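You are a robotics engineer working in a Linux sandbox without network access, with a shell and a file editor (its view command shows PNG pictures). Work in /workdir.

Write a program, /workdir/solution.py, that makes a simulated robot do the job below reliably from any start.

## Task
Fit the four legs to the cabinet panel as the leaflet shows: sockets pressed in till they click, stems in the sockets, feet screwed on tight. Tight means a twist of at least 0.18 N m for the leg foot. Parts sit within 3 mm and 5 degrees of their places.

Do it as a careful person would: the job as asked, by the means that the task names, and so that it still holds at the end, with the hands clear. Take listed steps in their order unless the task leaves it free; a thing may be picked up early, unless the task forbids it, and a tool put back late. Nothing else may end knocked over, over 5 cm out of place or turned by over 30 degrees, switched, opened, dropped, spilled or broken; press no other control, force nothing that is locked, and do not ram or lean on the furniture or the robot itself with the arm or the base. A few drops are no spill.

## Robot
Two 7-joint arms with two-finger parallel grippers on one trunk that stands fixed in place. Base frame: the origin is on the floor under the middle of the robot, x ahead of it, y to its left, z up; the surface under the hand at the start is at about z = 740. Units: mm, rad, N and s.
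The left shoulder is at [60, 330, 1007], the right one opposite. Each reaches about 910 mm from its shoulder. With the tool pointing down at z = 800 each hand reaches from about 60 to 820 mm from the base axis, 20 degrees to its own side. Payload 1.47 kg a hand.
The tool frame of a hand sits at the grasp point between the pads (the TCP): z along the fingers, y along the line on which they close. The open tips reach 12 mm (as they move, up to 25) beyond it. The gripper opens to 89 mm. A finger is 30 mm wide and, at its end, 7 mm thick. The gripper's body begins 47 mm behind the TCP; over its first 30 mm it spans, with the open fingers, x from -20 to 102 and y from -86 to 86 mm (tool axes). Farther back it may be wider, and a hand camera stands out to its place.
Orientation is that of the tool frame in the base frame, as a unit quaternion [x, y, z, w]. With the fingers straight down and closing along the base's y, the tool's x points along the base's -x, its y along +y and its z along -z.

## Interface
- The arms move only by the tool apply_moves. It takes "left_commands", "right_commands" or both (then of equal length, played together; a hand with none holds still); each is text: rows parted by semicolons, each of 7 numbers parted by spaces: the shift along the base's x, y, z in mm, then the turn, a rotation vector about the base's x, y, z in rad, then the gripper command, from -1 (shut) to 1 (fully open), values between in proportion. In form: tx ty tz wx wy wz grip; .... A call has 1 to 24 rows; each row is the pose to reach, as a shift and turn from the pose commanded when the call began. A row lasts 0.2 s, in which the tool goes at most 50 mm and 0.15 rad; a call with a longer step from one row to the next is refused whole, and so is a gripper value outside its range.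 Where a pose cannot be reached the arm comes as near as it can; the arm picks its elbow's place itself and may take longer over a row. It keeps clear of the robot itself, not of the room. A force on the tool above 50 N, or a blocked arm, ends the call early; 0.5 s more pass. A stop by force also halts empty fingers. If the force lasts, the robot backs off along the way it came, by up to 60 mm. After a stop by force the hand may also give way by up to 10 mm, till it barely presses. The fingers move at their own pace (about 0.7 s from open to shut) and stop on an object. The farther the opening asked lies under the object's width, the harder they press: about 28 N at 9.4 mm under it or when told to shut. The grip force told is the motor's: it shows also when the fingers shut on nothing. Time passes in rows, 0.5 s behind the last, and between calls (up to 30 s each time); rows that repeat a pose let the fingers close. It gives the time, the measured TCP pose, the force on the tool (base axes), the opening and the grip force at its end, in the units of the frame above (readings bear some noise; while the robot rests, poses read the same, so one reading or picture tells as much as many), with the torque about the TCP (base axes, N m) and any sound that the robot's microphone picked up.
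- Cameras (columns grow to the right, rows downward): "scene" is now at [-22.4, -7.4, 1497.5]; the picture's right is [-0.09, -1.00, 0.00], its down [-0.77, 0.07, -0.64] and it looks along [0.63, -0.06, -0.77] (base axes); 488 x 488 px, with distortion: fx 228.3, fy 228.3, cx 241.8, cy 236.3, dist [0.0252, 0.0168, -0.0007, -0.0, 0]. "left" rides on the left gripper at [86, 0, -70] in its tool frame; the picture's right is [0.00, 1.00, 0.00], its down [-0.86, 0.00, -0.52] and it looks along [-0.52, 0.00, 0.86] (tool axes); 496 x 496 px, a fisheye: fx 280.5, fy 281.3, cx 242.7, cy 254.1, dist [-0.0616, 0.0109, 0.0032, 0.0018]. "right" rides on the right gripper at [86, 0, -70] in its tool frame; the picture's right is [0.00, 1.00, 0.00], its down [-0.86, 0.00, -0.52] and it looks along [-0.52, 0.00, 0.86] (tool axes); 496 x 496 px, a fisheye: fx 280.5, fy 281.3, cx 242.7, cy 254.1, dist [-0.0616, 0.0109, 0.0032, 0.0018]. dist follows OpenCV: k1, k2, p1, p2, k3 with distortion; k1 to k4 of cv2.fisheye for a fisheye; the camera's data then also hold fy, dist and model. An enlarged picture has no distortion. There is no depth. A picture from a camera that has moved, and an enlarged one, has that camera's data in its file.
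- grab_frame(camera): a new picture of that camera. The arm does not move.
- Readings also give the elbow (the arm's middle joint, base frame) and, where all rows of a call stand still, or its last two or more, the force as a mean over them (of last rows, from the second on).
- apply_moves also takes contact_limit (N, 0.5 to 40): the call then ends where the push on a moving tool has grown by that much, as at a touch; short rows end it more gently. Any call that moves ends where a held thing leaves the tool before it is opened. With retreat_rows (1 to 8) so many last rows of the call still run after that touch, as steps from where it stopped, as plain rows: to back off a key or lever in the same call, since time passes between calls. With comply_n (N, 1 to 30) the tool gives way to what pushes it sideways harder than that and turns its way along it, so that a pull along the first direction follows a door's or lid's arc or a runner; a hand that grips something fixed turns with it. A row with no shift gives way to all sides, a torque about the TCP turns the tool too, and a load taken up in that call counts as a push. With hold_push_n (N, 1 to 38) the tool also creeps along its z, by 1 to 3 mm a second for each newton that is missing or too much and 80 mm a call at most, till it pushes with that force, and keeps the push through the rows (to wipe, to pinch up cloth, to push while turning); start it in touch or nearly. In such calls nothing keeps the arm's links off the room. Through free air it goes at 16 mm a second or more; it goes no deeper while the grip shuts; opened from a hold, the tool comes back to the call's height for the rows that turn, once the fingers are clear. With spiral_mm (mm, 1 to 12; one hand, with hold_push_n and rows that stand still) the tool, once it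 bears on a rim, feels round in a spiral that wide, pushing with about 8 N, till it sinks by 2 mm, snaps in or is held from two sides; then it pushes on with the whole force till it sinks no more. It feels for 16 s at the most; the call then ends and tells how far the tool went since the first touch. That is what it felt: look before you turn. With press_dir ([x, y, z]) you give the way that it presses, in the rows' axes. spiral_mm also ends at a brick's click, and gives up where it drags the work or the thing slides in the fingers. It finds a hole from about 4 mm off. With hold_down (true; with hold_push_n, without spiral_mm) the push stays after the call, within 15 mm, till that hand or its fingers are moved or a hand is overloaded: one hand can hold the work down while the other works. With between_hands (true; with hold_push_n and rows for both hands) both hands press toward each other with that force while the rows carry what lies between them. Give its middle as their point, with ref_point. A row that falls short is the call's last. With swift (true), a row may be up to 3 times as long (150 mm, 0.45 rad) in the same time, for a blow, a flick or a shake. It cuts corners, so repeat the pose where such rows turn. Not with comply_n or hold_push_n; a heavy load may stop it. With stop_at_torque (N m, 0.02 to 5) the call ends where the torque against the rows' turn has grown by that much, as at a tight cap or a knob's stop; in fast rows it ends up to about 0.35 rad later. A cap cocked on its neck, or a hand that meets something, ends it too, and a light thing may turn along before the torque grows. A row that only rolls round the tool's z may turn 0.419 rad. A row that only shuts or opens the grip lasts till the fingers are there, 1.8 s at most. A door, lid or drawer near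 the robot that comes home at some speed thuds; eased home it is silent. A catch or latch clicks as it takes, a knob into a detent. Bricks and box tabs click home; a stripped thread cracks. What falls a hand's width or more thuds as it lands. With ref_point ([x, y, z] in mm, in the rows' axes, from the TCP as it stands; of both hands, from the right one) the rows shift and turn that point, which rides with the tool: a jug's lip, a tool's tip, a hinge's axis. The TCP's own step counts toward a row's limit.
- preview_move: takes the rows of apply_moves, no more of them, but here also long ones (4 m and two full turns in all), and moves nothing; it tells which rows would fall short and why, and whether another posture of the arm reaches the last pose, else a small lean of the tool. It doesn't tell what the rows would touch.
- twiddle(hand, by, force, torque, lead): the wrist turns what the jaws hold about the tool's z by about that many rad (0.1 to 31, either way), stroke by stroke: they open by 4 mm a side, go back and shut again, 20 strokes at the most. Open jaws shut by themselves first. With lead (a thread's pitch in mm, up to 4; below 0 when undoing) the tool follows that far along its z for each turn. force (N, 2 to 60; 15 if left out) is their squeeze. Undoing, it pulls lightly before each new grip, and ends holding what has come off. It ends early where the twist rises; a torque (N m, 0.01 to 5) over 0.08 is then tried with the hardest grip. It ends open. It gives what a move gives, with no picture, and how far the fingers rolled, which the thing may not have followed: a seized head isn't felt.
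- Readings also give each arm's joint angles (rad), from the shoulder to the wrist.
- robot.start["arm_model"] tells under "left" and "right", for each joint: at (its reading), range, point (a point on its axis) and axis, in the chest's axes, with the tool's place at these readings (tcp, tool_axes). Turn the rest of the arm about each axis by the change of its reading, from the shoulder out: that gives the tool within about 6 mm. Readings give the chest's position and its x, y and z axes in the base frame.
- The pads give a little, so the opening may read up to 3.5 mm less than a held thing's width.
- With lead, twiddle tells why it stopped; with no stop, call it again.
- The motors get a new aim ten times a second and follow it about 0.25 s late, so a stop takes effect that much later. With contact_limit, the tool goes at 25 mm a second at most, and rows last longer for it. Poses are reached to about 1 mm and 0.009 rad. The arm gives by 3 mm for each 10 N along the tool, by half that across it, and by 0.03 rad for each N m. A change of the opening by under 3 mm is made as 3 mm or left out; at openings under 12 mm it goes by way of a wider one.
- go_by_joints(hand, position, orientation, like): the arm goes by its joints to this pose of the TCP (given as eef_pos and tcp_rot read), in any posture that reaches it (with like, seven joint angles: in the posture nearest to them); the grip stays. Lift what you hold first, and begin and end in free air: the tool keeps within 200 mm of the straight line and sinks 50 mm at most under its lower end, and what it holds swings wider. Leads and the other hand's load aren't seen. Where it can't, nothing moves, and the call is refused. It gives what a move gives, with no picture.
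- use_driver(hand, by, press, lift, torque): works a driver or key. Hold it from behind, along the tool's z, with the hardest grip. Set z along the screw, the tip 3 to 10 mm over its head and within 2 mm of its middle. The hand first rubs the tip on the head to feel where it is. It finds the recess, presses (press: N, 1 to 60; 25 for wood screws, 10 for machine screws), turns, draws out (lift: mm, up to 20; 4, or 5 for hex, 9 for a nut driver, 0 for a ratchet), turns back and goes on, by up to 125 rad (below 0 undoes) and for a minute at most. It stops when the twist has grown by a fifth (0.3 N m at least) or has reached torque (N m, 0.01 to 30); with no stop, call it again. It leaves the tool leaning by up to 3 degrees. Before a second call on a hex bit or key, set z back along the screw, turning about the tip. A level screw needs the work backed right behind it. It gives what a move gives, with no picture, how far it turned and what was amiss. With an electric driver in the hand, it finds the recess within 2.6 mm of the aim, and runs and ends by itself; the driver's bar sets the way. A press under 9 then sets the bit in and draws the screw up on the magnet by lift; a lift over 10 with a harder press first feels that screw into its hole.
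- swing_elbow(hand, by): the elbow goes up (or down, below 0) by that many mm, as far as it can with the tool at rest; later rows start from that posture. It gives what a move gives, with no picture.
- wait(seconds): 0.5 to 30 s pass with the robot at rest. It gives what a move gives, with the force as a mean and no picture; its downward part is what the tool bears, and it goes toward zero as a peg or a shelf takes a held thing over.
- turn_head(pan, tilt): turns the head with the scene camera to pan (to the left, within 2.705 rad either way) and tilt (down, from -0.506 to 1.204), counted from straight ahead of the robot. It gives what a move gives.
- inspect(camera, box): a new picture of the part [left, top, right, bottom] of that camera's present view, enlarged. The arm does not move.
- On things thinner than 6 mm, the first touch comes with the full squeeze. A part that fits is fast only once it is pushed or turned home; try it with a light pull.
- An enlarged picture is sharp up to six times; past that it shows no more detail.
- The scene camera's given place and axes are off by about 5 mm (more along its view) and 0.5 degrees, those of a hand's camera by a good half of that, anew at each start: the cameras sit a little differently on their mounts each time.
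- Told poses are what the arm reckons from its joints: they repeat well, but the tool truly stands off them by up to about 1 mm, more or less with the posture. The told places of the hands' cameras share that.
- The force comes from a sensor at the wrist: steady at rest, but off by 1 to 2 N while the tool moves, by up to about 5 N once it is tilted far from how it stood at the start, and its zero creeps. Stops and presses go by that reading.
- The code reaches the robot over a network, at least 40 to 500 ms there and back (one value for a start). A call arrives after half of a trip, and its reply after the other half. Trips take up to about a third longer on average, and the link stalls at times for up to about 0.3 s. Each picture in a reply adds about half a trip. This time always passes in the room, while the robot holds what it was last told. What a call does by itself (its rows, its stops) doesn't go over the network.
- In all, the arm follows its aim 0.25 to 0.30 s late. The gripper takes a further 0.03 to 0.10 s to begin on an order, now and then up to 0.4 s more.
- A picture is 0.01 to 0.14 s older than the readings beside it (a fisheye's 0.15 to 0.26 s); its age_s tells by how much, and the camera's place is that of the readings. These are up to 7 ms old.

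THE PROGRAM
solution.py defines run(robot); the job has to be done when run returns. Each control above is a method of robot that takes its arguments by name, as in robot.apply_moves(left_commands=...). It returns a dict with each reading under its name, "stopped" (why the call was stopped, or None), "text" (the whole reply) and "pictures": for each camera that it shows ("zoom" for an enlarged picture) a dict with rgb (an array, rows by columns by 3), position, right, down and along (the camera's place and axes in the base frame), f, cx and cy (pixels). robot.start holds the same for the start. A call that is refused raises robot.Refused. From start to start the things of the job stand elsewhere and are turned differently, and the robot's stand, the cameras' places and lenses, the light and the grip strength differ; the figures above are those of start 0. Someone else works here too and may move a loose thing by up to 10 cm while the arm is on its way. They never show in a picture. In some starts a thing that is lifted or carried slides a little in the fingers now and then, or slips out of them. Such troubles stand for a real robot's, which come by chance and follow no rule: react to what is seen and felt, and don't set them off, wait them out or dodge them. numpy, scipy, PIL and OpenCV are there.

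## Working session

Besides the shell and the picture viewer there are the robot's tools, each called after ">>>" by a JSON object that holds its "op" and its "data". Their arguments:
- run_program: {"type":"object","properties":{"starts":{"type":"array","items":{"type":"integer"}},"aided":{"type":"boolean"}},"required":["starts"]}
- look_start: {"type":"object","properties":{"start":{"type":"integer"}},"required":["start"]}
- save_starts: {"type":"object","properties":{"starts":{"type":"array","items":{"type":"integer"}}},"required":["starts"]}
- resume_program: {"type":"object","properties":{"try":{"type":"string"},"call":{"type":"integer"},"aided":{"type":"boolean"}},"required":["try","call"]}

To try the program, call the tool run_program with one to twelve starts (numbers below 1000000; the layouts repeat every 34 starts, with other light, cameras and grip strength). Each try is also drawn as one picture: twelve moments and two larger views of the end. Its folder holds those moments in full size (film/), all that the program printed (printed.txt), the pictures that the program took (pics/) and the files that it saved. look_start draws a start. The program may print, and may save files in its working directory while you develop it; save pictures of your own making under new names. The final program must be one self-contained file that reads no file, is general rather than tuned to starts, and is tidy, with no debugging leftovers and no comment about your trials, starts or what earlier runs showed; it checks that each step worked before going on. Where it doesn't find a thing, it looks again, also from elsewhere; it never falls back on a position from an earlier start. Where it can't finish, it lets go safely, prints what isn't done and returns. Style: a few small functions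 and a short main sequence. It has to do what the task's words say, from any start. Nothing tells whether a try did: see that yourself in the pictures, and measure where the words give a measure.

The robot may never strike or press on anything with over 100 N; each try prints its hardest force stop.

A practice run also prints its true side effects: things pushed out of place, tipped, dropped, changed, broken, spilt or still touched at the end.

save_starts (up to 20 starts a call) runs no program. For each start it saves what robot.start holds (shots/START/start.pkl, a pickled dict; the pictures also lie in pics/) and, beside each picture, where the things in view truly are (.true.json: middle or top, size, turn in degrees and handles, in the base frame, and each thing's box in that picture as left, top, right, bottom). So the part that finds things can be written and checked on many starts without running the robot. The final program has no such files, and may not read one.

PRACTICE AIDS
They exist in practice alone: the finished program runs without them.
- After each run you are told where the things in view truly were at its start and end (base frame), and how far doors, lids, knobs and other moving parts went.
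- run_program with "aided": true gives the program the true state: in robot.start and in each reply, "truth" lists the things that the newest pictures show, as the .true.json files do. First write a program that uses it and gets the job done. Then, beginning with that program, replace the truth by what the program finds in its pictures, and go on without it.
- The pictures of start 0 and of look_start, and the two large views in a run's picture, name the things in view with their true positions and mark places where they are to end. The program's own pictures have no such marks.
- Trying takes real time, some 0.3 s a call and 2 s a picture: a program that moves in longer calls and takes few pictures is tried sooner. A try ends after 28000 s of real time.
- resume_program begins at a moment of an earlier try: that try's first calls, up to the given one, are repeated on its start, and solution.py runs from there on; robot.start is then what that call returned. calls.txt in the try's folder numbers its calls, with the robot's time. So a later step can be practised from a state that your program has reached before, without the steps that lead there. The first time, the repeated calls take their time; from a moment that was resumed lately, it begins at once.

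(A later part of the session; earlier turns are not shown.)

```bash
cd /workdir && cat mk.sh && wc -l a_geo.py b_vis.py c_hand.py d_job.py z_dev.py && cat d_job.py
```

```text
#!/bin/sh
# mk.sh: dev build (with optional extra file); mk.sh final: the clean program
if [ "$1" = final ]; then cat a_geo.py b_vis.py c_hand.py d_job.py | grep -v '# DEV$' > solution.py
else cat a_geo.py b_vis.py c_hand.py d_job.py z_dev.py $1 > solution.py; fi
python3 -c "import ast;ast.parse(open('solution.py').read())" && wc -l solution.py
  168 a_geo.py
  426 b_vis.py
  183 c_hand.py
  630 d_job.py
   74 z_dev.py
 1481 total


# ---------------------------------------------------------------- what is known of the bench

class Bench:
    """The hands, and where each thing was last seen."""

    def __init__(self, robot):
        self.robot = robot
        self.hands = [Hand(robot, "left"), Hand(robot, "right")]
        self.scene = Camera(robot, "scene")
        self.eye = self.panel = None  # the poses of the scene camera and of the panel
        self.leaflet = None
        self.loose = []
        self.legs = [{} for _ in CORNERS]  # the parts fitted at each corner, by kind
        self.grips_tried = []

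    @property
    def parts(self):
        return self.loose + [part for leg in self.legs for part in leg.values()]

    @property
    def safe_height(self):
        """Where an empty hand passes over everything."""
        return max([TABLE + HEIGHT["stem"]] + [part.points[:, 2].max() for part in self.parts]) + 45

    def lacking(self, kind):
        return [corner for corner, leg in enumerate(self.legs) if kind not in leg]

    def seat(self, corner, kind):
        """Where a part of that kind belongs."""
        return self.panel @ frame(CORNERS[corner] + UP * SEAT[kind], about_z(np.pi / 2))

    def obstacles(self, but=None):
        things = [part.points for part in self.parts + [self.leaflet] if part is not but]
        return np.vstack(things + [place(self.panel, FIXTURE_EDGES)])

    def clearance(self, pose, boxes, obstacles):
        """The least room, up to 15 mm, round boxes that ride with the tool."""
        corners, points = np.vstack(boxes), local(pose, obstacles)
        points = points[((points > corners.min(0) - 15) & (points < corners.max(0) + 15)).all(1)]
        corners = local(self.panel, place(pose, corners))
        return min([corners[:, 2].min() + PANEL - TABLE] + [distance_to(solid, corners).min() for solid in (SLAB, BOARD)]
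                   + [distance_to(each, points).min(initial=15) for each in boxes])

    def park(self, but=None):
        for hand in self.hands:
            if hand is not but:
                hand.park()

    def travel(self, hand, goal):
        self.park(but=hand)
        hand.travel(goal, self.safe_height)

    def carry(self, hand, goal):
        """Takes the held part to a pose, as low as the things on the way allow, with room for it to slide."""
        obstacles, gap = self.obstacles(), hand.read("finger_gap")
        way, needed = [hand.pose] + hand.path(hand.pose, goal, 15), []
        for pose in way:
            boxes = hand.boxes(pose, gap, gap) + [bounds(np.vstack([body, body + UP * 7])) for body in hand.load.bodies]
            levels = np.arange(min(hand.pose[2, 3], goal[2, 3]), 1100, 4)
            clear = (z for z in levels if self.clearance(raised(pose, z - pose[2, 3]), boxes, obstacles) > 11)
            needed.append(next(clear, 1100))
        needed[0], needed[-1] = max(needed[0], way[0][2, 3]), max(needed[-1], goal[2, 3])
        rows_apart = np.abs(np.subtract.outer(range(len(way)), range(len(way))))
        heights = (needed - 14 * np.maximum(rows_apart - 1, 0)).max(1)
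        rows = [hand.within_reach(raised(pose, z - pose[2, 3])) for pose, z in zip(way, heights)]
        hand.follow(hand.path(hand.pose, rows[0], 20) + rows[1:] + hand.path(rows[-1], goal, 15))


def find_panel(bench):
    """Looks for the panel's holes round where the head points, then with the head turned; returns the picture that shows them."""
    pan, tilt = bench.robot.start["head pan, tilt"]
    for turned in (0, 0.4, -0.4):
        bench.robot.turn_head(pan=pan + turned, tilt=tilt)
        bench.eye = camera_pose(bench.robot.grab_frame(camera="scene")["pictures"]["scene"])
        ahead = bench.eye[:3, 3] + bench.eye[:3, 2] * ARM_LENGTH / bench.eye[0, 2]
        for x, y in ((0, 0), (0, 200), (0, -200), (120, 0), (-120, 0)):
            middle = np.array([ahead[0] + x, ahead[1] + y, PANEL])
            view = bench.scene.picture(bench.eye, middle + box([-180, -260, 0], [180, 260, 0]))
            bench.panel = panel_from(holes_in(view, middle, (200, 280), 0.8))
            if turned == 0 and DEV.get("blind"): bench.panel = None  # DEV
            if bench.panel is not None:
                return view
    raise Trouble("the panel was not found")


def calibrate_hand(bench, hand):
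    """Views the nearer holes from four sides; returns the panel's pose as this hand finds it."""
    own = place(bench.panel, CORNERS[CORNERS[:, 1] * hand.side > 0])
    middle, views = own.mean(0) - [40, 0, 0], []
    for around, height in ((1.0, 180), (2.4, 115), (3.8, 180), (5.2, 180)):
        axes = tool_axes(heading(middle - hand.shoulder) + hand.side * around)
        bench.travel(hand, hand.within_reach(frame(middle + UP * height, axes)))
        views.append(hand.look(np.vstack([box(corner - [30, 50, 0], corner + [30, 50, 0]) for corner in own])))
    return calibrate(hand.camera, views, bench.panel, 30, 0.35)


def take_bearings(bench):
    """Finds the panel, and how each of the three cameras truly sits."""
    bench.park()
    view = find_panel(bench)
    left, right = [calibrate_hand(bench, hand) for hand in bench.hands]
    bench.panel = frame((left + right)[:3, 3] / 2, about_z(heading((left + right)[:3, 0])))
    calibrate(bench.scene, [view], bench.panel, 0.01, 0.8)


def shows(bench, plan, evidence, part):
    """Whether a plan shows a part where it is thought to be."""
    others = [other for other in bench.parts if other is not part]
    seen, share = fit_outline([(plan, covers_of(plan, part.middle, bench.panel, others))], part, LEVEL)
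    covered = np.mean(evidence[paint(plan, part.bodies)] > 0)
    return share > 0.6 and covered > 0.7 and np.linalg.norm(seen.middle - part.middle) < 4


def at_corners(bench):
    """The next part of each leg as it would stand if it were let go over its place: all the way in, or just started."""
    return [Part(kind, raised(bench.seat(corner, kind), lift)) for corner, leg in enumerate(bench.legs)
            for kind in list(SEAT)[len(leg):len(leg) + 1] for lift in (0, DEPTH[kind] - 2)]


def go_over(bench, point, height, around=0.0):
    """Takes the nearer hand over a point to look down on it."""
    hand = min(bench.hands, key=lambda each: np.linalg.norm(point - each.shoulder))
    away = heading(point - hand.shoulder)
    back = about_z(away) @ [max(np.linalg.norm((point - hand.shoulder)[:2]) - 620, 20), 0, 0]
    hand.opening = 89
    bench.travel(hand, hand.within_reach(frame([*(point - back)[:2], height], tool_axes(away + np.pi + around))))
    return hand


def examine(bench, guess):
    """Views the place of a guessed part from three sides and adds the part that lies there; tells whether there is one."""
    point, sights, plans = guess.middle, [], []
    for around in (-1.4, 0, 1.4):
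        hand = go_over(bench, point, max(bench.safe_height, point[2] + 110) + 25, around)
        view = hand.look(bounds(point[None], [85, 85, 20]))
        sights.append((view, hand.covers + covers_of(view, point, bench.panel, bench.parts)))
        plans.append(mosaic([hand.look(bounds(point[None], [210, 210, 0]))], bench.panel))
        plans[-1].image = plastic_in(plans[-1], bench.panel, bench.leaflet, bench.parts) * ~paint(plans[-1], hand.covers, 2)
    guesses = [guess] + [part for part in at_corners(bench) if np.linalg.norm(part.middle - point) < 80]
    kinds = {guess.kind, *missing_kinds(bench.parts)}
    best = max(pose_from(sights, plans, kind, point, [part for part in guesses if part.kind == kind]) for kind in kinds)
    log_examine(bench, sights, plans, point, best)  # DEV
    if best.share < 0.55 or best.score < 900:
        return False
    bench.loose.append(best.part.straightened() if best.part.upright else best.part)
    return True


def add_parts(bench, plan, blanks):
    """Examines the places where a plan shows plastic that is not accounted for; blanks are those that held nothing."""
    most = len(blanks) + 3
    while missing_kinds(bench.parts) and len(blanks) < most:
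        evidence = plastic_in(plan, bench.panel, bench.leaflet, bench.loose)
        guesses = [part for part in at_corners(bench) if shows(bench, plan, evidence, part)]
        guesses += [find.part for find in find_parts(plan, bench.panel, bench.leaflet, bench.parts, 0.35)]
        guesses = [part for part in guesses if all(np.linalg.norm(part.middle - blank) > 30 for blank in blanks)]
        if not guesses:
            return
        if not examine(bench, guesses[0]):
            blanks.append(guesses[0].middle)


def survey(bench):
    """Finds the leaflet and the loose parts with the scene camera, and what that does not show with the hands' cameras."""
    bench.park()
    thirds = [place(bench.panel, box([-215, y - 220, -30], [340, y + 220, 70])) for y in (-410, 0, 410)]
    plan, blanks = mosaic([bench.scene.picture(bench.eye, third) for third in thirds], bench.panel), []
    if not bench.leaflet:
        bench.leaflet = find_leaflet(plan, bench.panel)
        finds = find_parts(plan, bench.panel, bench.leaflet, [], 0.6)
        bench.loose = [find.part for find in finds if find.part.upright and find.share > 0.8]
    evidence = plastic_in(plan, bench.panel, bench.leaflet)
    bench.loose = [part for part in bench.loose if shows(bench, plan, evidence, part)]
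    log_survey(bench, plan)  # DEV
    add_parts(bench, plan, blanks)
    for x, y in product((90, -100), (0, -330, 330)):
        if missing_kinds(bench.parts):
            middle = place(bench.panel, [x, y, -30])
            hand = go_over(bench, middle, TABLE + 310)
            plan = mosaic([hand.look(middle + box([-140, -240, 0], [150, 240, 0]))], bench.panel)
            plan.image[paint(plan, hand.covers, 6)] = WOOD
            log_search(bench, plan)  # DEV
            add_parts(bench, plan, blanks)


# ---------------------------------------------------------------- choosing a move

Grip = namedtuple("Grip", "pose gap opening")  # the tool's pose, and the width between the fingers when shut and open
SECTIONS = {  # the heights at which a part can be gripped, with its widths there
    "socket": [(22, 42), (13, 46), (13, 72)],
    "stem": [(65, 34), (50, 34)],
    "foot": [(24, 52), (9, 36), (4, 36)],
}
FITTING_BITE = {"socket": 4, "stem": 19, "foot": 18}  # how far the tips pass the first section when a part is taken to be fitted


def ways_to_set_down(load, gap):
    """The tool's pitches at which a held part meets a level surface before the hand does, each with the part's tilt.

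    The least tilt comes first; a stem that cannot be stood up is laid flat.
    """
    upright = np.arctan2(load.pose[0, 2], -load.pose[2, 2])
    tilts = np.array((0, 0.12, np.pi / 2, np.pi) if load.kind == "stem" else np.arange(0, 3.2, 0.1))
    pitches = upright - np.copysign(tilts, upright)
    ups = np.array([np.sin(pitches), 0 * pitches, -np.cos(pitches)])
    room = (np.vstack(fingers(gap, gap) + BODY) @ ups).min(0) - (np.vstack(load.bodies) @ ups).min(0)
    return np.c_[pitches, tilts][(room > 1) & (np.abs(pitches) < 1.35)]


def cost_of_setting_down(load, gap):
    """Least where a part is left upright; more where it takes a second move to stand it up, most where it stays upside down."""
    return min((np.interp(tilt, (0, 0.12, 0.35, 1.35, 1.6, 3.2), (0, 2, 20, 26, 40, 70)) + 25 * max(pitch - 1.05, 0)
                for pitch, tilt in ways_to_set_down(load, gap)[:4]), default=100)


def grips_on(part, for_fitting):
    """Grips across a part's axis, each with what speaks against it. To be fitted, a part is taken along its axis."""
    kind, yaws = part.kind, np.arange(24) * np.pi / 12
    if kind == "socket":
        yaws = yaws[6::12] if for_fitting else yaws[::3]
    elif not part.upright:
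        yaws += heading(part.pose[2, :2])
    holds = [(SECTIONS[kind][0], FITTING_BITE[kind])] if for_fitting else list(product(SECTIONS[kind], (18, 12, 8, 4)))
    for yaw, pitch in product(yaws, [0] if for_fitting else np.arange(-28, 28) * np.pi / 28):
        axes = part.pose[:3, :3] @ tool_axes(yaw, pitch)
        for (height, gap), bite in holds if axes[2, 2] < -0.65 and abs(axes[2, 1]) < 0.5 else ():
            pose = frame(place(part.pose, UP * height) - axes[:, 2] * (tip_reach(gap) - bite), axes)
            awkward = 8 * np.arccos(min(-axes[2, 2], 1)) + 3 * abs(pitch) + 10 * abs(axes[2, 1])
            loose = 0.2 * abs((height - HEIGHT[kind] / 2) * np.sin(pitch)) - 0.5 * bite
            later = cost_of_setting_down(Part(kind, np.linalg.inv(pose) @ part.pose), gap)
            for spare in (22, 9):
                yield Grip(pose, gap, min(gap + spare, 89)), awkward + loose + later - 0.25 * spare


def closes_on(grip, points):
    """Whether the fingers meet a part at the width meant, with the hand's body clear of it."""
    points = local(grip.pose, points)
    between = points[(np.abs(points[:, 0]) < 16) & (points[:, 2] < tip_reach(grip.gap) + 1.5), 1]
    return abs(2 * np.abs(between).max(initial=0) - grip.gap) < 2 and min(distance_to(body, points).min() for body in BODY) > 4


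def backed_off(pose):
    return pose @ frame(-UP * 54)


def best_grip(bench, hand, part, for_fitting):
    """The cost of the best grip that is in reach and has room, and that grip; or None. One tried before costs more."""
    obstacles, own, best = bench.obstacles(but=part), part.points, None
    options = [(fault + abs(hand.roll_at(grip.pose)), grip) for grip, fault in grips_on(part, for_fitting)]
    for fault, grip in sorted(options, key=lambda option: option[0]):
        if best and fault > best[0]:
            break
        stops = (grip.pose, backed_off(grip.pose))
        if hand.reaches(grip.pose) and closes_on(grip, own):
            room = min(bench.clearance(stop, hand.boxes(grip.pose, grip.gap, grip.opening), obstacles) for stop in stops)
            repeats = sum(np.abs((grip.pose - other) * [25, 25, 25, 1]).max() < 8 for other in bench.grips_tried)
            cost = fault + 8 - min(room, 8) + 5 * repeats
            if room > 1.5 and (not best or cost < best[0]):
                best = cost, grip
    return best


def corners_for(bench, hand, kind):
    """The corners lacking that kind which a hand can work at; first those that the other one is farthest from."""
    def slacks(corner):
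        pose = frame(bench.seat(corner, "foot")[:3, 3] + UP * 45, tool_axes(0))
        return hand.slack(pose), max(each.slack(pose) for each in bench.hands if each is not hand)

    corners = [corner for corner in bench.lacking(kind) if slacks(corner)[0] > min(slacks(corner)[1], 20)]
< truncated lines 284-308 >
...ts(bench, hand, taker):
    """Level places to set a part down on, the best first: roomy, near, and within reach of the hand that takes it next."""
    others = np.array([part.middle for part in bench.loose] + list(place(bench.panel, CORNERS)))[:, :2]
    spots = []
    for x, y in product(range(-120, 121, 20), range(-500, 501, 20)):
        spot = place(bench.panel, [x, y, 0])
        edge, room = beyond_panel(bench.panel, spot), np.linalg.norm(others - spot[:2], axis=1).min()
        spot[2] = level_at(bench.panel, spot)
        giving, taking = (each.slack(frame(spot + UP * 130, tool_axes(0))) for each in (hand, taker))
        if not -45 < edge < 80 and room > 65 and taking > 20:
            way = np.linalg.norm(spot - hand.pose[:3, 3])
            spots.append((min(room, 110) + min(giving, 20) / 2 + min(taking, 40) / 2 - abs(x) / 5 - way / 12, spot))
    return [spot for _, spot in sorted(spots, key=lambda each: -each[0])]


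def poses_on(hand, spot, pitch, tilt):
    """The poses in reach that rest the held part on a spot, the easiest on the wrist first; a tilted part must stay in reach."""
    poses = []
    for yaw in np.arange(24) * np.pi / 12:
        axes = tool_axes(yaw, pitch)
        pose = frame(spot - [*(axes @ hand.load.middle)[:2], (np.vstack(hand.load.bodies) @ axes[2]).min()], axes)
        stays_in_reach = tilt < 0.3 or hand.reaches(frame(pose[:3, 3], tool_axes(yaw)))
        if hand.reaches(pose) and hand.slack(backed_off(pose)) > 0 and stays_in_reach:
            poses.append(pose)
    return sorted(poses, key=lambda pose: abs(hand.roll_at(pose)) + abs(hand.roll_at(pose) - hand.roll))


def resting_pose(bench, hand):
    """A pose of the tool that sets the held part down on a free spot: upright, or else turned so that it can be gripped again."""
    kind, obstacles = hand.load.kind, bench.obstacles()
    for least_room, (pitch, tilt) in product((8, 1), ways_to_set_down(hand.load, hand.grasp.gap)):
        takers = [each for each in [hand, *bench.hands] if corners_for(bench, each, kind) and tilt < 0.3]
        for spot in free_spots(bench, hand, (takers + [hand])[0])[:60]:
            for pose in poses_on(hand, spot, pitch, tilt):
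                boxes = hand.boxes(pose, hand.grasp.gap, hand.grasp.opening)
                if all(bench.clearance(raised(stop, 8), boxes, obstacles) > least_room for stop in (pose, backed_off(pose))):
                    return pose
    raise Trouble(f"there is no free spot to set the {kind} down")


# ---------------------------------------------------------------- taking and setting down

def look_closely(bench, hand, part):
    """Measures a loose part's pose anew with the hand's camera."""
    view = hand.look(bounds(part.points, [25, 25, 0]))
    sights = [(view, hand.covers + covers_of(view, part.middle, bench.panel, bench.parts))]
    guesses = [Part(part.kind, frame(shift) @ part.pose) for shift in [(0, 0, 0), *prism(ring(8, 4), 0)]]
    seen = best_fit(sights, guesses, LEVEL, 6)
    log_fit("loose", sights, part, seen)  # DEV
    if seen.share < 0.65:
        raise Trouble(f"the {part.kind} is not as it was")
    part.pose = seen.part.pose


def pick_up(bench, hand, part, for_fitting):
    """Goes over a part, measures it, grips it, and checks the width between the fingers."""
    first = best_grip(bench, hand, part, for_fitting)[1]
    hand.opening = 89
    try:
        bench.travel(hand, hand.lifted(raised(backed_off(first.pose), 46), bench.safe_height - 30))
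        bench.loose.remove(part)
        look_closely(bench, hand, part)
        best = best_grip(bench, hand, part, for_fitting)
    finally:
        bench.grips_tried.append(first.pose)
    if not best:
        raise Trouble(f"there is no room to grip the {part.kind}")
    hand.grasp = grip = best[1]
    log_grip(hand, part, grip)  # DEV
    hand.opening = grip.opening
    hand.move(hand.within_reach(frame(hand.pose[:3, 3], grip.pose[:3, :3])), backed_off(grip.pose))
    hand.creep(grip.pose)
    hand.grip(0)
    show(hand, "gripped")  # DEV
    if not hand.holding or not -6 < hand.read("finger_gap") - grip.gap < 4:
        raise Trouble(f"the grip missed the {part.kind}")
    hand.load = Part(part.kind, np.linalg.inv(hand.pose) @ part.pose)


def slides_of(load):
    """The ways in which a held part may have slid and swung between the pads."""
    swings = (-0.15, 0, 0.15) if abs(load.pose[2, 2]) > 0.95 else (-0.8, -0.5, -0.2, 0, 0.2, 0.5, 0.8)
    slides = product(range(-24, 25, 8), np.arange(-3, 27 + HEIGHT[load.kind] * abs(load.pose[2, 2]) / 4, 9), swings)
    return [frame([x, 0, 12], turn([0, swing, 0])) @ frame(UP * (z - 12)) @ load.pose for x, z, swing in slides]


def measure_load(hand, view):
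    """Measures how the held part lies in the fingers; tells whether that is still straight enough to fit it."""
    sights, held, axes = [(view, hand.covers)], hand.held, hand.pose[:3, :3]
    if not hand.holding:
        raise Trouble(f"the {held.kind} has slipped out of the fingers")
    seen = best_fit(sights, [held], [2, 2, 2, 0, 0, 0.1], 3, axes)
    log_fit("held", sights, held, seen, hand)  # DEV
    if seen.share < 0.87:
        guesses = [Part(held.kind, hand.pose @ slide) for slide in slides_of(hand.load)]
        slid = best_fit(sights, guesses, [6, 3, 6, 0.07, 0.15, 0.1], 5, axes)
        log_fit("slid?", sights, held, slid, hand)  # DEV
        seen = slid if slid > seen and slid.share > seen.share + 0.1 else seen
    if seen.share > 0.6:
        hand.load.pose = np.linalg.inv(hand.pose) @ seen.part.pose
    return seen.share > 0.6 and np.hypot(*hand.load.pose[:2, 3]) < 4 and hand.load.pose[2, 2] < -np.cos(0.04)


def let_go(hand):
    """Opens the fingers and draws them back, clear of the part."""
    hand.grip(hand.grasp.opening)
    hand.load = hand.grasp = None
    hand.move(hand.within_reach(backed_off(hand.pose)), hand.within_reach(raised(backed_off(hand.pose), 16)))


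def lower(bench, hand):
    """Lowers the held part until it bears on what is under it, lets go, and notes how it has come to rest."""
    for _ in range(4):
        stopped = not hand.play([raised(hand.pose, -step) for step in range(2, 83, 2)], contact_limit=2.5)
        part, level = hand.held, level_at(bench.panel, hand.held.middle)
        log("   lowered to", part.points[:, 2].min() - level)  # DEV
        if part.points[:, 2].min() < level + 5 or not hand.holding:
            break
    if not stopped or not hand.holding:
        raise Trouble(f"the {part.kind} did not come to stand")
    let_go(hand)
    if part.pose[2, 2] > 0.98:
        part = part.straightened()
        part.pose[2, 3] = level
        bench.loose.append(part)
    elif not examine(bench, part):
        raise Trouble(f"the {part.kind} has rolled away")


def set_down(bench, hand):
    """Takes the held part over a free spot, again if it is found to have swung in the fingers, and lowers it."""
    for _ in range(3):
        axis = hand.load.pose[:3, 2]
        bench.carry(hand, raised(resting_pose(bench, hand), 55))
        room = [place(hand.pose, hand.load.points + slide) for slide in box([-15, -8, -4], [15, 8, 45])]
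        measure_load(hand, hand.look(np.vstack(room)))
        if hand.load.pose[:3, 2] @ axis > np.cos(0.07):
            break
    lower(bench, hand)


# ---------------------------------------------------------------- fitting

STARTING_PUSH = {"socket": 10, "stem": 8, "foot": 5}
TIGHT = 0.255  # the twist for a foot: the 0.18 N m asked, and room for the sensor's error


def measure_seat(bench, hand, view, corner):
    """The pose that the held part is to have, from the holes or the part that it goes into."""
    kind = hand.load.kind
    seat = bench.seat(corner, kind)
    if kind == "socket":
        spots, numbers = match_holes(holes_in(view, place(bench.panel, CORNERS[corner]), (30, 50), 0.2), bench.panel)
        found, shift = len(numbers) >= 2, (spots - place(bench.panel, HOLES[numbers])).sum(0) / max(len(numbers), 1)
        log("   holes", numbers, shift)  # DEV
    else:
        *deeper, below = bench.legs[corner].values()
        sights = [(view, hand.covers + hand.held.bodies + [part.bodies[1] for part in deeper])]
        seen, share = fit_outline(sights, below, [3, 3, 0, 0, 0, 0], 4)
        log_fit("seat", sights, below, Find(0, share, seen))  # DEV
        found, shift = share > 0.55, (seen.pose - seat)[:3, 3] * [1, 1, 0]
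    if not found:
        raise Trouble(f"the place for the {kind} was not seen")
    return frame(shift) @ seat


def tool_over(hand, seat):
    """The pose of the tool, fingers down, that puts the held part at its seat with the wrist well within its range."""
    yaw = heading(seat[:3, 3] - hand.shoulder) + np.pi
    yaw += wrap(heading(seat[:3, 0]) - heading(tool_axes(yaw) @ hand.load.pose[:3, 0]), SYMMETRY[hand.load.kind])
    return frame(seat[:3, 3] - tool_axes(yaw) @ hand.load.pose[:3, 3], tool_axes(yaw))


def line_up(bench, hand, corner):
    """Brings the held part to just over its place; returns its pose when fitted."""
    kind = hand.load.kind
    seat = bench.seat(corner, kind)
    bench.carry(hand, hand.within_reach(raised(tool_over(hand, seat), DEPTH[kind] + 50)))
    round_seat = place(seat, box([-42, -30, -SEAT[kind] * 0.4], [42, 30, DEPTH[kind]]))
    view = hand.look(np.vstack([bounds(hand.held.points, [8, 8, 0]), round_seat]))
    if not measure_load(hand, view):
        raise Trouble(f"the {kind} has slid in the fingers")
    seat = measure_seat(bench, hand, view, corner)
    goal = raised(tool_over(hand, seat), DEPTH[kind] + 3)
    hand.move(hand.within_reach(raised(goal, 12)))
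    hand.creep(goal)
    show(hand, "lined up")  # DEV
    return seat


def proud(hand, seat):
    """How far the held part stands above its seat."""
    return (hand.held.pose - seat)[2, 3]


def start_in(hand, seat):
    """Lowers the held part into its place with a light push, and feels round if it bears on the rim."""
    force, on_rim = STARTING_PUSH[hand.load.kind], DEPTH[hand.load.kind] - 0.7
    hand.press(force, 2.6)
    log("   started", proud(hand, seat))  # DEV
    if proud(hand, seat) > on_rim:
        hand.press(force + 2, 1, spiral_mm=3)
    if proud(hand, seat) > on_rim:
        raise Trouble(f"the {hand.load.kind} did not go in")


def press_socket(hand, seat):
    """Presses harder and harder until the socket clicks."""
    for force in (18, 28, 38):
        if "snap" not in hand.reading["text"]:
            hand.press(force, 3)
    hand.press(1, 2.4)


def insert_stem(hand, seat):
    """Pushes the stem to the bottom of its socket."""
    for force in (20, 34):
        if proud(hand, seat) > 1.5:
            hand.press(force, 2.4)
    hand.press(1, 1.6)


def regrip(hand):
    """Lets go of the foot, turns the wrist back and takes the foot again."""
    hand.press(1, 0.8)
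    hand.grip(hand.grasp.gap + 14)
    hand.spin(-2.85 - hand.roll, 0.41)
    hand.grip(0)


def tighten(hand, zero):
    """Turns on in small steps; tells whether the twist, read at rest, shows the foot to be tight."""
    for _ in range(14):
        hand.spin(0.035, 0.1)
        show(hand, "tighten")  # DEV
        if hand.read("moment")[2] - zero > TIGHT:
            return True
    return False


def screw_foot(hand, seat):
    """Screws the foot down stroke by stroke, under a light push, until it is tight."""
    zero = hand.read("moment")[2]
    for _ in range(14):
        if hand.roll > 2.0:
            regrip(hand)
        if not hand.spin(min(2.6 - hand.roll, 5.7), 0.24, hold_push_n=4, stop_at_torque=0.11) and tighten(hand, zero):
            return
    raise Trouble("the foot did not come tight")


def sits_home(bench, hand, part):
    """Whether the hand's camera shows a fitted part at the height of its seat."""
    view = hand.look(bounds(part.points, [15, 15, 0]))
    sights = [(view, hand.covers)]
    seen = best_fit(sights, [Part(part.kind, raised(part.pose, lift)) for lift in (0, 5, 12)], [0.3, 0.3, 8, 0, 0, 0], 4)
    log_fit("home?", sights, part, seen)  # DEV
    return seen.share > 0.5 and abs((seen.part.pose - part.pose)[2, 3]) < 2.5


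def fit(bench, hand):
    """Fits the held part: where it stands if it is started at a corner already, or else at the next corner of this hand."""
    kind = hand.load.kind
    offsets = {corner: (hand.held.pose - bench.seat(corner, kind))[:3, 3] for corner in bench.lacking(kind)}
    started = [corner for corner, offset in offsets.items() if np.hypot(*offset[:2]) < 3 and offset[2] < DEPTH[kind] - 1.5]
    corner = (started + corners_for(bench, hand, kind))[0]
    seat = frame(offsets[corner] * [1, 1, 0]) @ bench.seat(corner, kind) if started else line_up(bench, hand, corner)
    start_in(hand, seat)
    try:
        {"socket": press_socket, "stem": insert_stem, "foot": screw_foot}[kind](hand, seat)
        log("   proud", proud(hand, seat))  # DEV
    finally:
        let_go(hand)
    if not sits_home(bench, hand, Part(kind, seat)):
        raise Trouble(f"the {kind} did not go home")
    bench.legs[corner][kind] = Part(kind, seat)


def move_one(bench, kind):
    """Fits one more part of a kind, or sets one down so that it can be fitted: more upright, or in reach of the other hand."""
    hand, part, for_fitting = choose_move(bench, kind)
    log("MOVE", hand.name, part.kind, part.middle, "fit" if for_fitting else "relay")  # DEV
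    pick_up(bench, hand, part, for_fitting)
    if for_fitting:
        fit(bench, hand)
    else:
        set_down(bench, hand)


def free_hands(bench, put=set_down):
    """After a trouble: sets down a part that is still held, and opens the fingers."""
    for hand in bench.hands:
        if hand.load and hand.holding:
            put(bench, hand)
        elif hand.grasp:
            let_go(hand)


def fit_all(bench, kind):
    """Fits the four parts of a kind, and looks at the bench anew whenever a step has not worked."""
    for _ in range(10):
        try:
            free_hands(bench)
            survey(bench)
            for _ in range(16):
                move_one(bench, kind)
                if not bench.lacking(kind):
                    return
        except Trouble as trouble:
            log("TROUBLE", trouble)  # DEV
            print(f"Trying again: {trouble}.")
    raise Trouble(f"a {kind} could not be brought to its place")


def withdraw(bench):
    """Sets down whatever is held, if need be right where the hand is, and takes both hands clear."""
    for put in (set_down, lower, lower):
        try:
            free_hands(bench, put)
            return bench.park()
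        except Trouble as trouble:
            print(f"The hands are not clear yet: {trouble}.")


def run(robot):
    bench = Bench(robot)
    try:
        take_bearings(bench)
        for kind in SEAT:
            fit_all(bench, kind)
    except Trouble as trouble:
        print(f"Not done: {trouble}. Still to fit:", ", ".join(f"{len(bench.lacking(kind))} x {kind}" for kind in SEAT))
    finally:
        withdraw(bench)
    log_end(bench)  # DEV
```

```bash
cd /workdir && sed -n 280,312p d_job.py; cat c_hand.py; cat z_dev.py; cat tmp/drop3.py
```

```text
    parts = [part for part in bench.loose if part.kind == kind]
    on_panel = [part for part in parts if beyond_panel(bench.panel, part.middle) < 10]
    neighbours = [other for other in bench.loose
                  if other.kind != kind and any(np.linalg.norm(other.middle - part.middle) < 100 for part in parts)]
    for group, for_fitting in [*product((on_panel, parts), (True, False)), (neighbours, False)]:
        pairs = [(hand, part) for hand, part in product(bench.hands, group)
                 if not for_fitting or (part.upright and corners_for(bench, hand, kind))]
        moves = [(hand, part, best[0] + beyond_panel(bench.panel, part.middle) / 30)
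                 for hand, part in pairs if (best := best_grip(bench, hand, part, for_fitting))]
        if moves:
            choices = [hand for hand, _, _ in moves].count
            hand, part, _ = min(moves, key=lambda move: (choices(move[0]) if for_fitting else 0, move[2]))
            return hand, part, for_fitting
    raise Trouble(f"no {kind} can be gripped" if parts else f"no further {kind} was found")


def free_spots(bench, hand, taker):
    """Level places to set a part down on, the best first: roomy, near, and within reach of the hand that takes it next."""
    others = np.array([part.middle for part in bench.loose] + list(place(bench.panel, CORNERS)))[:, :2]
    spots = []
    for x, y in product(range(-120, 121, 20), range(-500, 501, 20)):
        spot = place(bench.panel, [x, y, 0])
        edge, room = beyond_panel(bench.panel, spot), np.linalg.norm(others - spot[:2], axis=1).min()
        spot[2] = level_at(bench.panel, spot)
        giving, taking = (each.slack(frame(spot + UP * 130, tool_axes(0))) for each in (hand, taker))
        if not -45 < edge < 80 and room > 65 and taking > 20:
            way = np.linalg.norm(spot - hand.pose[:3, 3])
            spots.append((min(room, 110) + min(giving, 20) / 2 + min(taking, 40) / 2 - abs(x) / 5 - way / 12, spot))
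    return [spot for _, spot in sorted(spots, key=lambda each: -each[0])]


def poses_on(hand, spot, pitch, tilt):
    """The poses in reach that rest the held part on a spot, the easiest on the wrist first; a tilted part must stay in reach."""


# ---------------------------------------------------------------- a hand

ARM_LENGTH = 648.8  # from the shoulder to the forearm's end
BODY = [box([-40, -86, -130], [40, 86, -47]), box([0, -30, -130], [110, 30, -47]), box([-55, -55, -300], [55, 55, -130])]


def tip_reach(gap):
    """How far the fingertips reach beyond the TCP."""
    return 25.5 - 13.5 * (max(gap, 0) / 89) ** 2.5


def fingers(gap, opening):
    """The room that the fingers and their links take between two openings, as boxes in the tool's frame."""
    tip = tip_reach(gap)
    return [box([-half, side * gap / 2, low], [half, side * (opening / 2 + thick), high])
            for half, thick, low, high in ((15, 8, tip - 9, tip), (15, 14, -15, tip - 9), (19, 42, -47, -15)) for side in (1, -1)]


class Hand:
    """One arm: its latest readings, what it can reach, and its moves."""

    def __init__(self, robot, name):
        self.robot, self.name, self.side = robot, name, 1 if name == "left" else -1
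        self.reading, self.opening = robot.start, 89.0
        self.shoulder = np.add(robot.start["chest position"], robot.start["arm_model"][name]["point"][0])
        self.camera = Camera(robot, name)
        self.camera_seat = np.linalg.inv(self.pose) @ camera_pose(self.camera.lens)
        self.load, self.grasp = None, None  # the held part, in the tool's frame, and how it was gripped

    def read(self, what):
        return np.array(self.reading[f"{self.name}_{what}"])

    @property
    def pose(self):
        return frame(self.read("eef_pos"), Rotation.from_quat(self.read("tcp_rot")).as_matrix())

    @property
    def held(self):
        return Part(self.load.kind, self.pose @ self.load.pose)

    @property
    def holding(self):
        return self.read("grip_force") > 8 and self.read("finger_gap") > 20

    @property
    def covers(self):
        """What the hand hides from its own camera."""
        gap = self.read("finger_gap")
        return [place(self.pose, body) for body in fingers(gap, gap) + [box([-20, -40, -60], [19, 40, -42.5])]]

    @property
    def parked(self):
        return self.pose[0, 3] < 230

    @property
    def roll(self):
        """The last joint's angle, counted about the tool's z."""
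        return -self.side * self.read("joint angles")[6]

    def roll_at(self, pose):
        """About the roll that a pose needs."""
        return -heading(-local(pose, self.shoulder))

    def wrist_at(self, pose):
        """Where the forearm ends, in the tool's frame."""
        return about_z(-self.roll_at(pose)) @ [-76, 0, 0] - UP * 247

    def slack(self, pose):
        """How much of the arm's length a pose leaves to spare."""
        return ARM_LENGTH - np.linalg.norm(local(pose, self.shoulder) - self.wrist_at(pose))

    def boxes(self, pose, gap, opening):
        """The room that the hand and wrist take at a pose, in the tool's frame."""
        return fingers(gap, opening) + BODY + [bounds(self.wrist_at(pose)[None], 55)]

    def reaches(self, pose):
        """Whether the arm can take a pose and lift from it, with the tool not nearly in line with the forearm."""
        outward = pose[:2, 2] @ (pose[:2, 3] - self.shoulder[:2]) / np.linalg.norm(pose[:2, 3] - self.shoulder[:2])
        slack = min(self.slack(pose), self.slack(raised(pose, 50)))
        return slack > 10 and abs(self.roll_at(pose)) < 2.8 and (outward < 0.35 or (slack < 45 and outward < 0.7))

    def within_reach(self, pose):
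        """The pose, leaned away from the shoulder as far as the arm's length calls for."""
        away = np.cross(pose[:3, 3] - self.shoulder, UP)
        leaned = (frame(pose[:3, 3], turn(away / np.linalg.norm(away) * lean) @ pose[:3, :3]) for lean in np.arange(0, 0.7, 0.01))
        return next((option for option in leaned if self.slack(option) > 8), pose)

    def play(self, poses, **options):
        """Goes through the poses, a row each; tells whether nothing stopped it."""
        base, grip = self.pose, np.clip(self.opening / 44.5 - 1, -1, 1)
        for first in range(0, len(poses), 24):
            rows = [[*(pose - base)[:3, 3], *Rotation.from_matrix(pose[:3, :3] @ base[:3, :3].T).as_rotvec(), grip]
                    for pose in poses[first:first + 24]]
            text = ";".join(" ".join(f"{value:.4f}" for value in row) for row in rows)
            try:
                self.reading = self.robot.apply_moves(**{self.name + "_commands": text}, **options)
            except self.robot.Refused as refusal:
                raise Trouble(f"a move of the {self.name} hand was refused: {refusal}")
            show(self, f"play {len(rows)} {options or ''}", quiet=not options)  # DEV
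            if self.reading["stopped"]:
                return False
            base = poses[first + len(rows) - 1]
        return True

    def path(self, start, goal, step):
        """Rows that ease from start to goal by step mm at the most, rolling the way that the last joint allows."""
        shift, change = (goal - start)[:3, 3], start[:3, :3].T @ goal[:3, :3]
        roll = np.arctan2(change[1, 0] - change[0, 1], change[0, 0] + change[1, 1])
        swing = Rotation.from_matrix(change @ about_z(-roll)).as_rotvec()
        if abs(roll) > 0.5:
            wanted = self.roll_at(goal) - self.roll
            roll = wanted + wrap(roll - wanted)
        rows = max(np.linalg.norm(shift) / step, np.hypot(np.linalg.norm(swing), roll) / 0.115)
        count = int(rows) + 2 if rows > 0.15 else 1
        steps = np.minimum(np.minimum(np.arange(1, count + 1), np.arange(count, 0, -1)), 2)
        shares = np.cumsum(steps) / steps.sum()
        return [frame(start[:3, 3] + shift * share, start[:3, :3] @ turn(swing * share) @ about_z(roll * share)) for share in shares]

    def follow(self, rows, **options):
        """Goes through rows that lead through free air."""
        if not self.play(rows, **options):
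            raise Trouble(f"the {self.name} hand was stopped: {self.reading['stopped']}")
        if np.abs((self.pose - rows[-1]) * [60, 60, 60, 1]).max() > 12:
            raise Trouble(f"the {self.name} hand fell short of its aim")

    def move(self, *stops, step=20):
        """Goes straight from stop to stop."""
        stops = [self.pose, *stops]
        self.follow([row for start, goal in zip(stops, stops[1:]) for row in self.path(start, goal, step)])

    def creep(self, goal):
        """Goes to a pose among things, ready to stop at a touch, and makes good what is left of the way."""
        self.follow(self.path(self.pose, goal, 10), contact_limit=8)
        self.move(goal)

    def lifted(self, pose, height):
        return self.within_reach(raised(pose, max(height - pose[2, 3], 0)))

    def swing(self, goal, height):
        """Goes up to a height, then by the joints to a pose, which it takes with the elbow up."""
        if self.pose[2, 3] < height - 3:
            self.move(self.lifted(self.pose, height), step=40)
        like = [-self.side * heading(goal[:3, 3] - self.shoulder), 0.3, 0, 1.6, 0, 1.2, -self.side * self.roll_at(goal)]
        try:
            self.reading = self.robot.go_by_joints(hand=self.name, position=goal[:3, 3].tolist(), like=like,
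                                                   orientation=Rotation.from_matrix(goal[:3, :3]).as_quat().tolist())
            show(self, "swing", quiet=True)  # DEV
        except self.robot.Refused:
            log("REFUSED swing")  # DEV
            self.move(goal, step=40)

    def travel(self, goal, height):
        """Goes up to a height, across and down to the goal."""
        if self.parked or abs(self.read("joint angles")[2]) > 0.3:
            self.swing(self.lifted(goal, height + 40), height + 40)
            self.move(goal, step=30)
        else:
            self.move(self.lifted(self.pose, height), self.lifted(goal, height), goal, step=40)

    def park(self):
        """Goes out to the side, clear of the bench and of the scene camera's view."""
        if not self.parked:
            self.swing(frame([200, 620 * self.side, 1030], tool_axes(2.2 * self.side)), 975)

    def grip(self, opening):
        self.opening = opening
        self.play([self.pose])

    def press(self, force, seconds, **options):
        """Pushes along the fingers, giving way sideways."""
        return self.play([self.pose] * round(seconds * 5), hold_push_n=force, **(options or {"comply_n": 1.5}))

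    def spin(self, angle, step, **options):
        """Turns about the tool's z, by step a row at the most."""
        angles = np.linspace(0, angle, int(abs(angle) / step) + 2)[1:]
        return self.play([self.pose @ frame(rotation=about_z(each)) for each in angles], **options)

    def look(self, points):
        """An enlarged picture of the points, taken once the hand is at rest."""
        self.reading = self.robot.wait(seconds=0.8)
        return self.camera.picture(self.pose @ self.camera_seat, points)


import pickle, time, re
np.set_printoptions(precision=1, suppress=True, linewidth=200, floatmode='maxprec')
T0 = time.time()
LOG = open('log.txt', 'w', buffering=1); JLOG = open('joints.txt', 'w', buffering=1)
DEV = dict(truth=[], n=0, t=0, calls=0, data=[], drop={}, drops=0)
def log(*a):
    print(f"[{DEV['calls']} {DEV['t']:.0f}s]", *[round(float(x), 2) if isinstance(x, (float, np.floating)) else x for x in a], file=LOG)
def show(h, tag='', quiet=False):
    r = h.reading; n = h.name
    extra = [l.split('; the commanded')[0][:150] for l in r['text'].split('\n') if not l.startswith(('left_', 'right_', 'left j', 'right j', 'chest', 'head', 't:', 'truth', 'stops so far'))]
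    print(DEV['calls'], n[0], np.round(r[n + '_eef_pos']), np.array2string(np.array(r[n + '_joint angles']), precision=2), r[n + '_elbow'], file=JLOG)
    if quiet and not extra and not r['stopped']: return
    R = h.pose[:3, :3] @ np.diag([-1, 1, -1])
    log('  .' if not (quiet and (extra or r['stopped'])) else '  !', tag, n[0], r[n + '_eef_pos'], 'ypr', Rotation.from_matrix(R).as_euler('ZYX', degrees=True).round(1), 'roll %.2f' % h.roll, 'F', r[n + '_contact_force'], 'M', r[n + '_moment'], 'gap', r[n + '_finger_gap'], r[n + '_grip_force'], extra or '')
def pack(v): return dict(image=np.clip(v.image, 0, 255).astype(np.uint8), pose=v.pose, focus=v.focus, centre=v.centre)
def tilt_of(p): return np.degrees(np.arccos(np.clip(p.pose[2, 2], -1, 1)))
def near_truth(part):
    ts = [t for t in DEV['truth'] if part.kind in t['name'] and 'leaflet' not in t['name']]
    if not ts: return ''
    t = min(ts, key=lambda t: np.linalg.norm(part.middle - t['centre']))
    return f"err {part.middle - t['centre']} true tilt {t['tilt']}"
def keep(name, **d):
    DEV['n'] += 1
    pickle.dump(dict(d, truth=DEV['truth']), open(f"d{DEV['n']:03d}_{name}.pkl", 'wb'))
def state(bench): return dict(panel=bench.panel, leaflet=bench.leaflet.pose, legs=[{k: p.pose for k, p in leg.items()} for leg in bench.legs], loose=[(p.kind, p.pose, True) for p in bench.loose])
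def log_fit(tag, sights, before, find, hand=None):
    seen, share = find.part, find.share
    keep(tag.strip('?') + '_' + seen.kind, sights=[(pack(v), c) for v, c in sights], before=before.pose, seen=seen.pose, kind=seen.kind, hand=hand.pose if hand else None)
    log('  ' if tag != 'slid?' else '  !', tag, DEV['n'], seen.kind, seen.middle, 'moved', seen.middle - before.middle, 'tilt %.1f' % tilt_of(seen), 'share %.2f score %.1f' % (share, find.score), near_truth(seen))
def log_examine(bench, sights, plans, point, best):
    seen = best.part
    keep('examine_' + seen.kind, sights=[(pack(v), c) for v, c in sights], plans=[dict(image=p.image.astype(np.int8), pose=p.pose, focus=p.focus, centre=p.centre) for p in plans], point=point, seen=seen.pose, kind=seen.kind, **state(bench))
    log('EXAMINE', DEV['n'], seen.kind, seen.middle, 'moved', seen.middle - point, 'tilt %.1f' % tilt_of(seen), 'share %.2f score %.0f' % (best.share, best.score), near_truth(seen))
def log_grip(hand, part, grip):
    a = grip.pose[:3, :3].T @ part.pose[:3, 2]
    log('   grip lean %.0f slope %.0f pitch %.0f roll %.1f gap %d/%d slack %.0f' % (np.degrees(np.arccos(min(-grip.pose[2, 2], 1))), np.degrees(np.arcsin(grip.pose[2, 1])), np.degrees(np.arctan2(a[0], -a[2])), hand.roll_at(grip.pose), grip.gap, grip.opening, hand.slack(grip.pose)), 'tips at', local(part.pose, place(grip.pose, UP * tip_reach(grip.gap))))
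def log_search(bench, view):
    keep('search', view=pack(view), **state(bench)); log('SEARCH', DEV['n'])
def log_survey(bench, plan):
    keep('survey', view=pack(plan), **state(bench))
    log('SURVEY', DEV['n'], 'loose', len(bench.loose), 'all', len(bench.parts),
        '| unknown:', [(t['name'][4:7], t['centre'], t['tilt']) for t in DEV['truth'] if 'leaflet' not in t['name'] and min([99] + [np.linalg.norm(p.middle - t['centre']) for p in bench.parts]) > 6] or '')
def log_end(bench):
    bench.scene.robot.grab_frame(camera='scene')
    log('END', f'{time.time() - T0:.0f} s real', 'fitted', len(bench.parts) - len(bench.loose))
class Spy:
    def __init__(self, robot): self.robot = robot
    def __getattr__(self, name):
        f = getattr(self.robot, name)
        if name in ('start', 'Refused'): return f
        def call(**k):
            DEV['calls'] += 1
            r = f(**k)
            DEV['t'] = r.get('t', DEV['t'])
            if r.get('pictures'): DEV['truth'] = r.get('truth', [])
            return r
        return call
real_run = run
def run(robot):
    DEV['rng'] = np.random.default_rng(int(abs(np.sum(robot.start['pictures']['scene']['rgb'][::7, ::7].astype(int)))) + DEV.get('seed', 0))
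    real_run(Spy(robot))
real_follow = Hand.follow
def follow(self, rows, **options):
    """practice only: opens the fingers on the way, to try the recovery"""
    if self.load and not options and len(rows) > 8 and DEV['drop'].get(self.load.kind, 0) > 0 and DEV['rng'].random() < DEV.get('chance', 0.5):
        DEV['drop'][self.load.kind] -= 1
        k = int(min(DEV['rng'].uniform(3, len(rows) * 1.2), len(rows)))
        self.play(rows[:k]); log('TEST DROP', self.load.kind, self.held.middle, k, len(rows))
        self.opening = 80; self.play((rows[k:] + rows[-1:])[:3]); self.grip(80)
        raise Trouble('test drop')
    return real_follow(self, rows, **options)
Hand.follow = follow
DEV['drop']={'socket':2,'stem':2,'foot':2}; DEV['chance']=0.4; DEV['seed']=3
```

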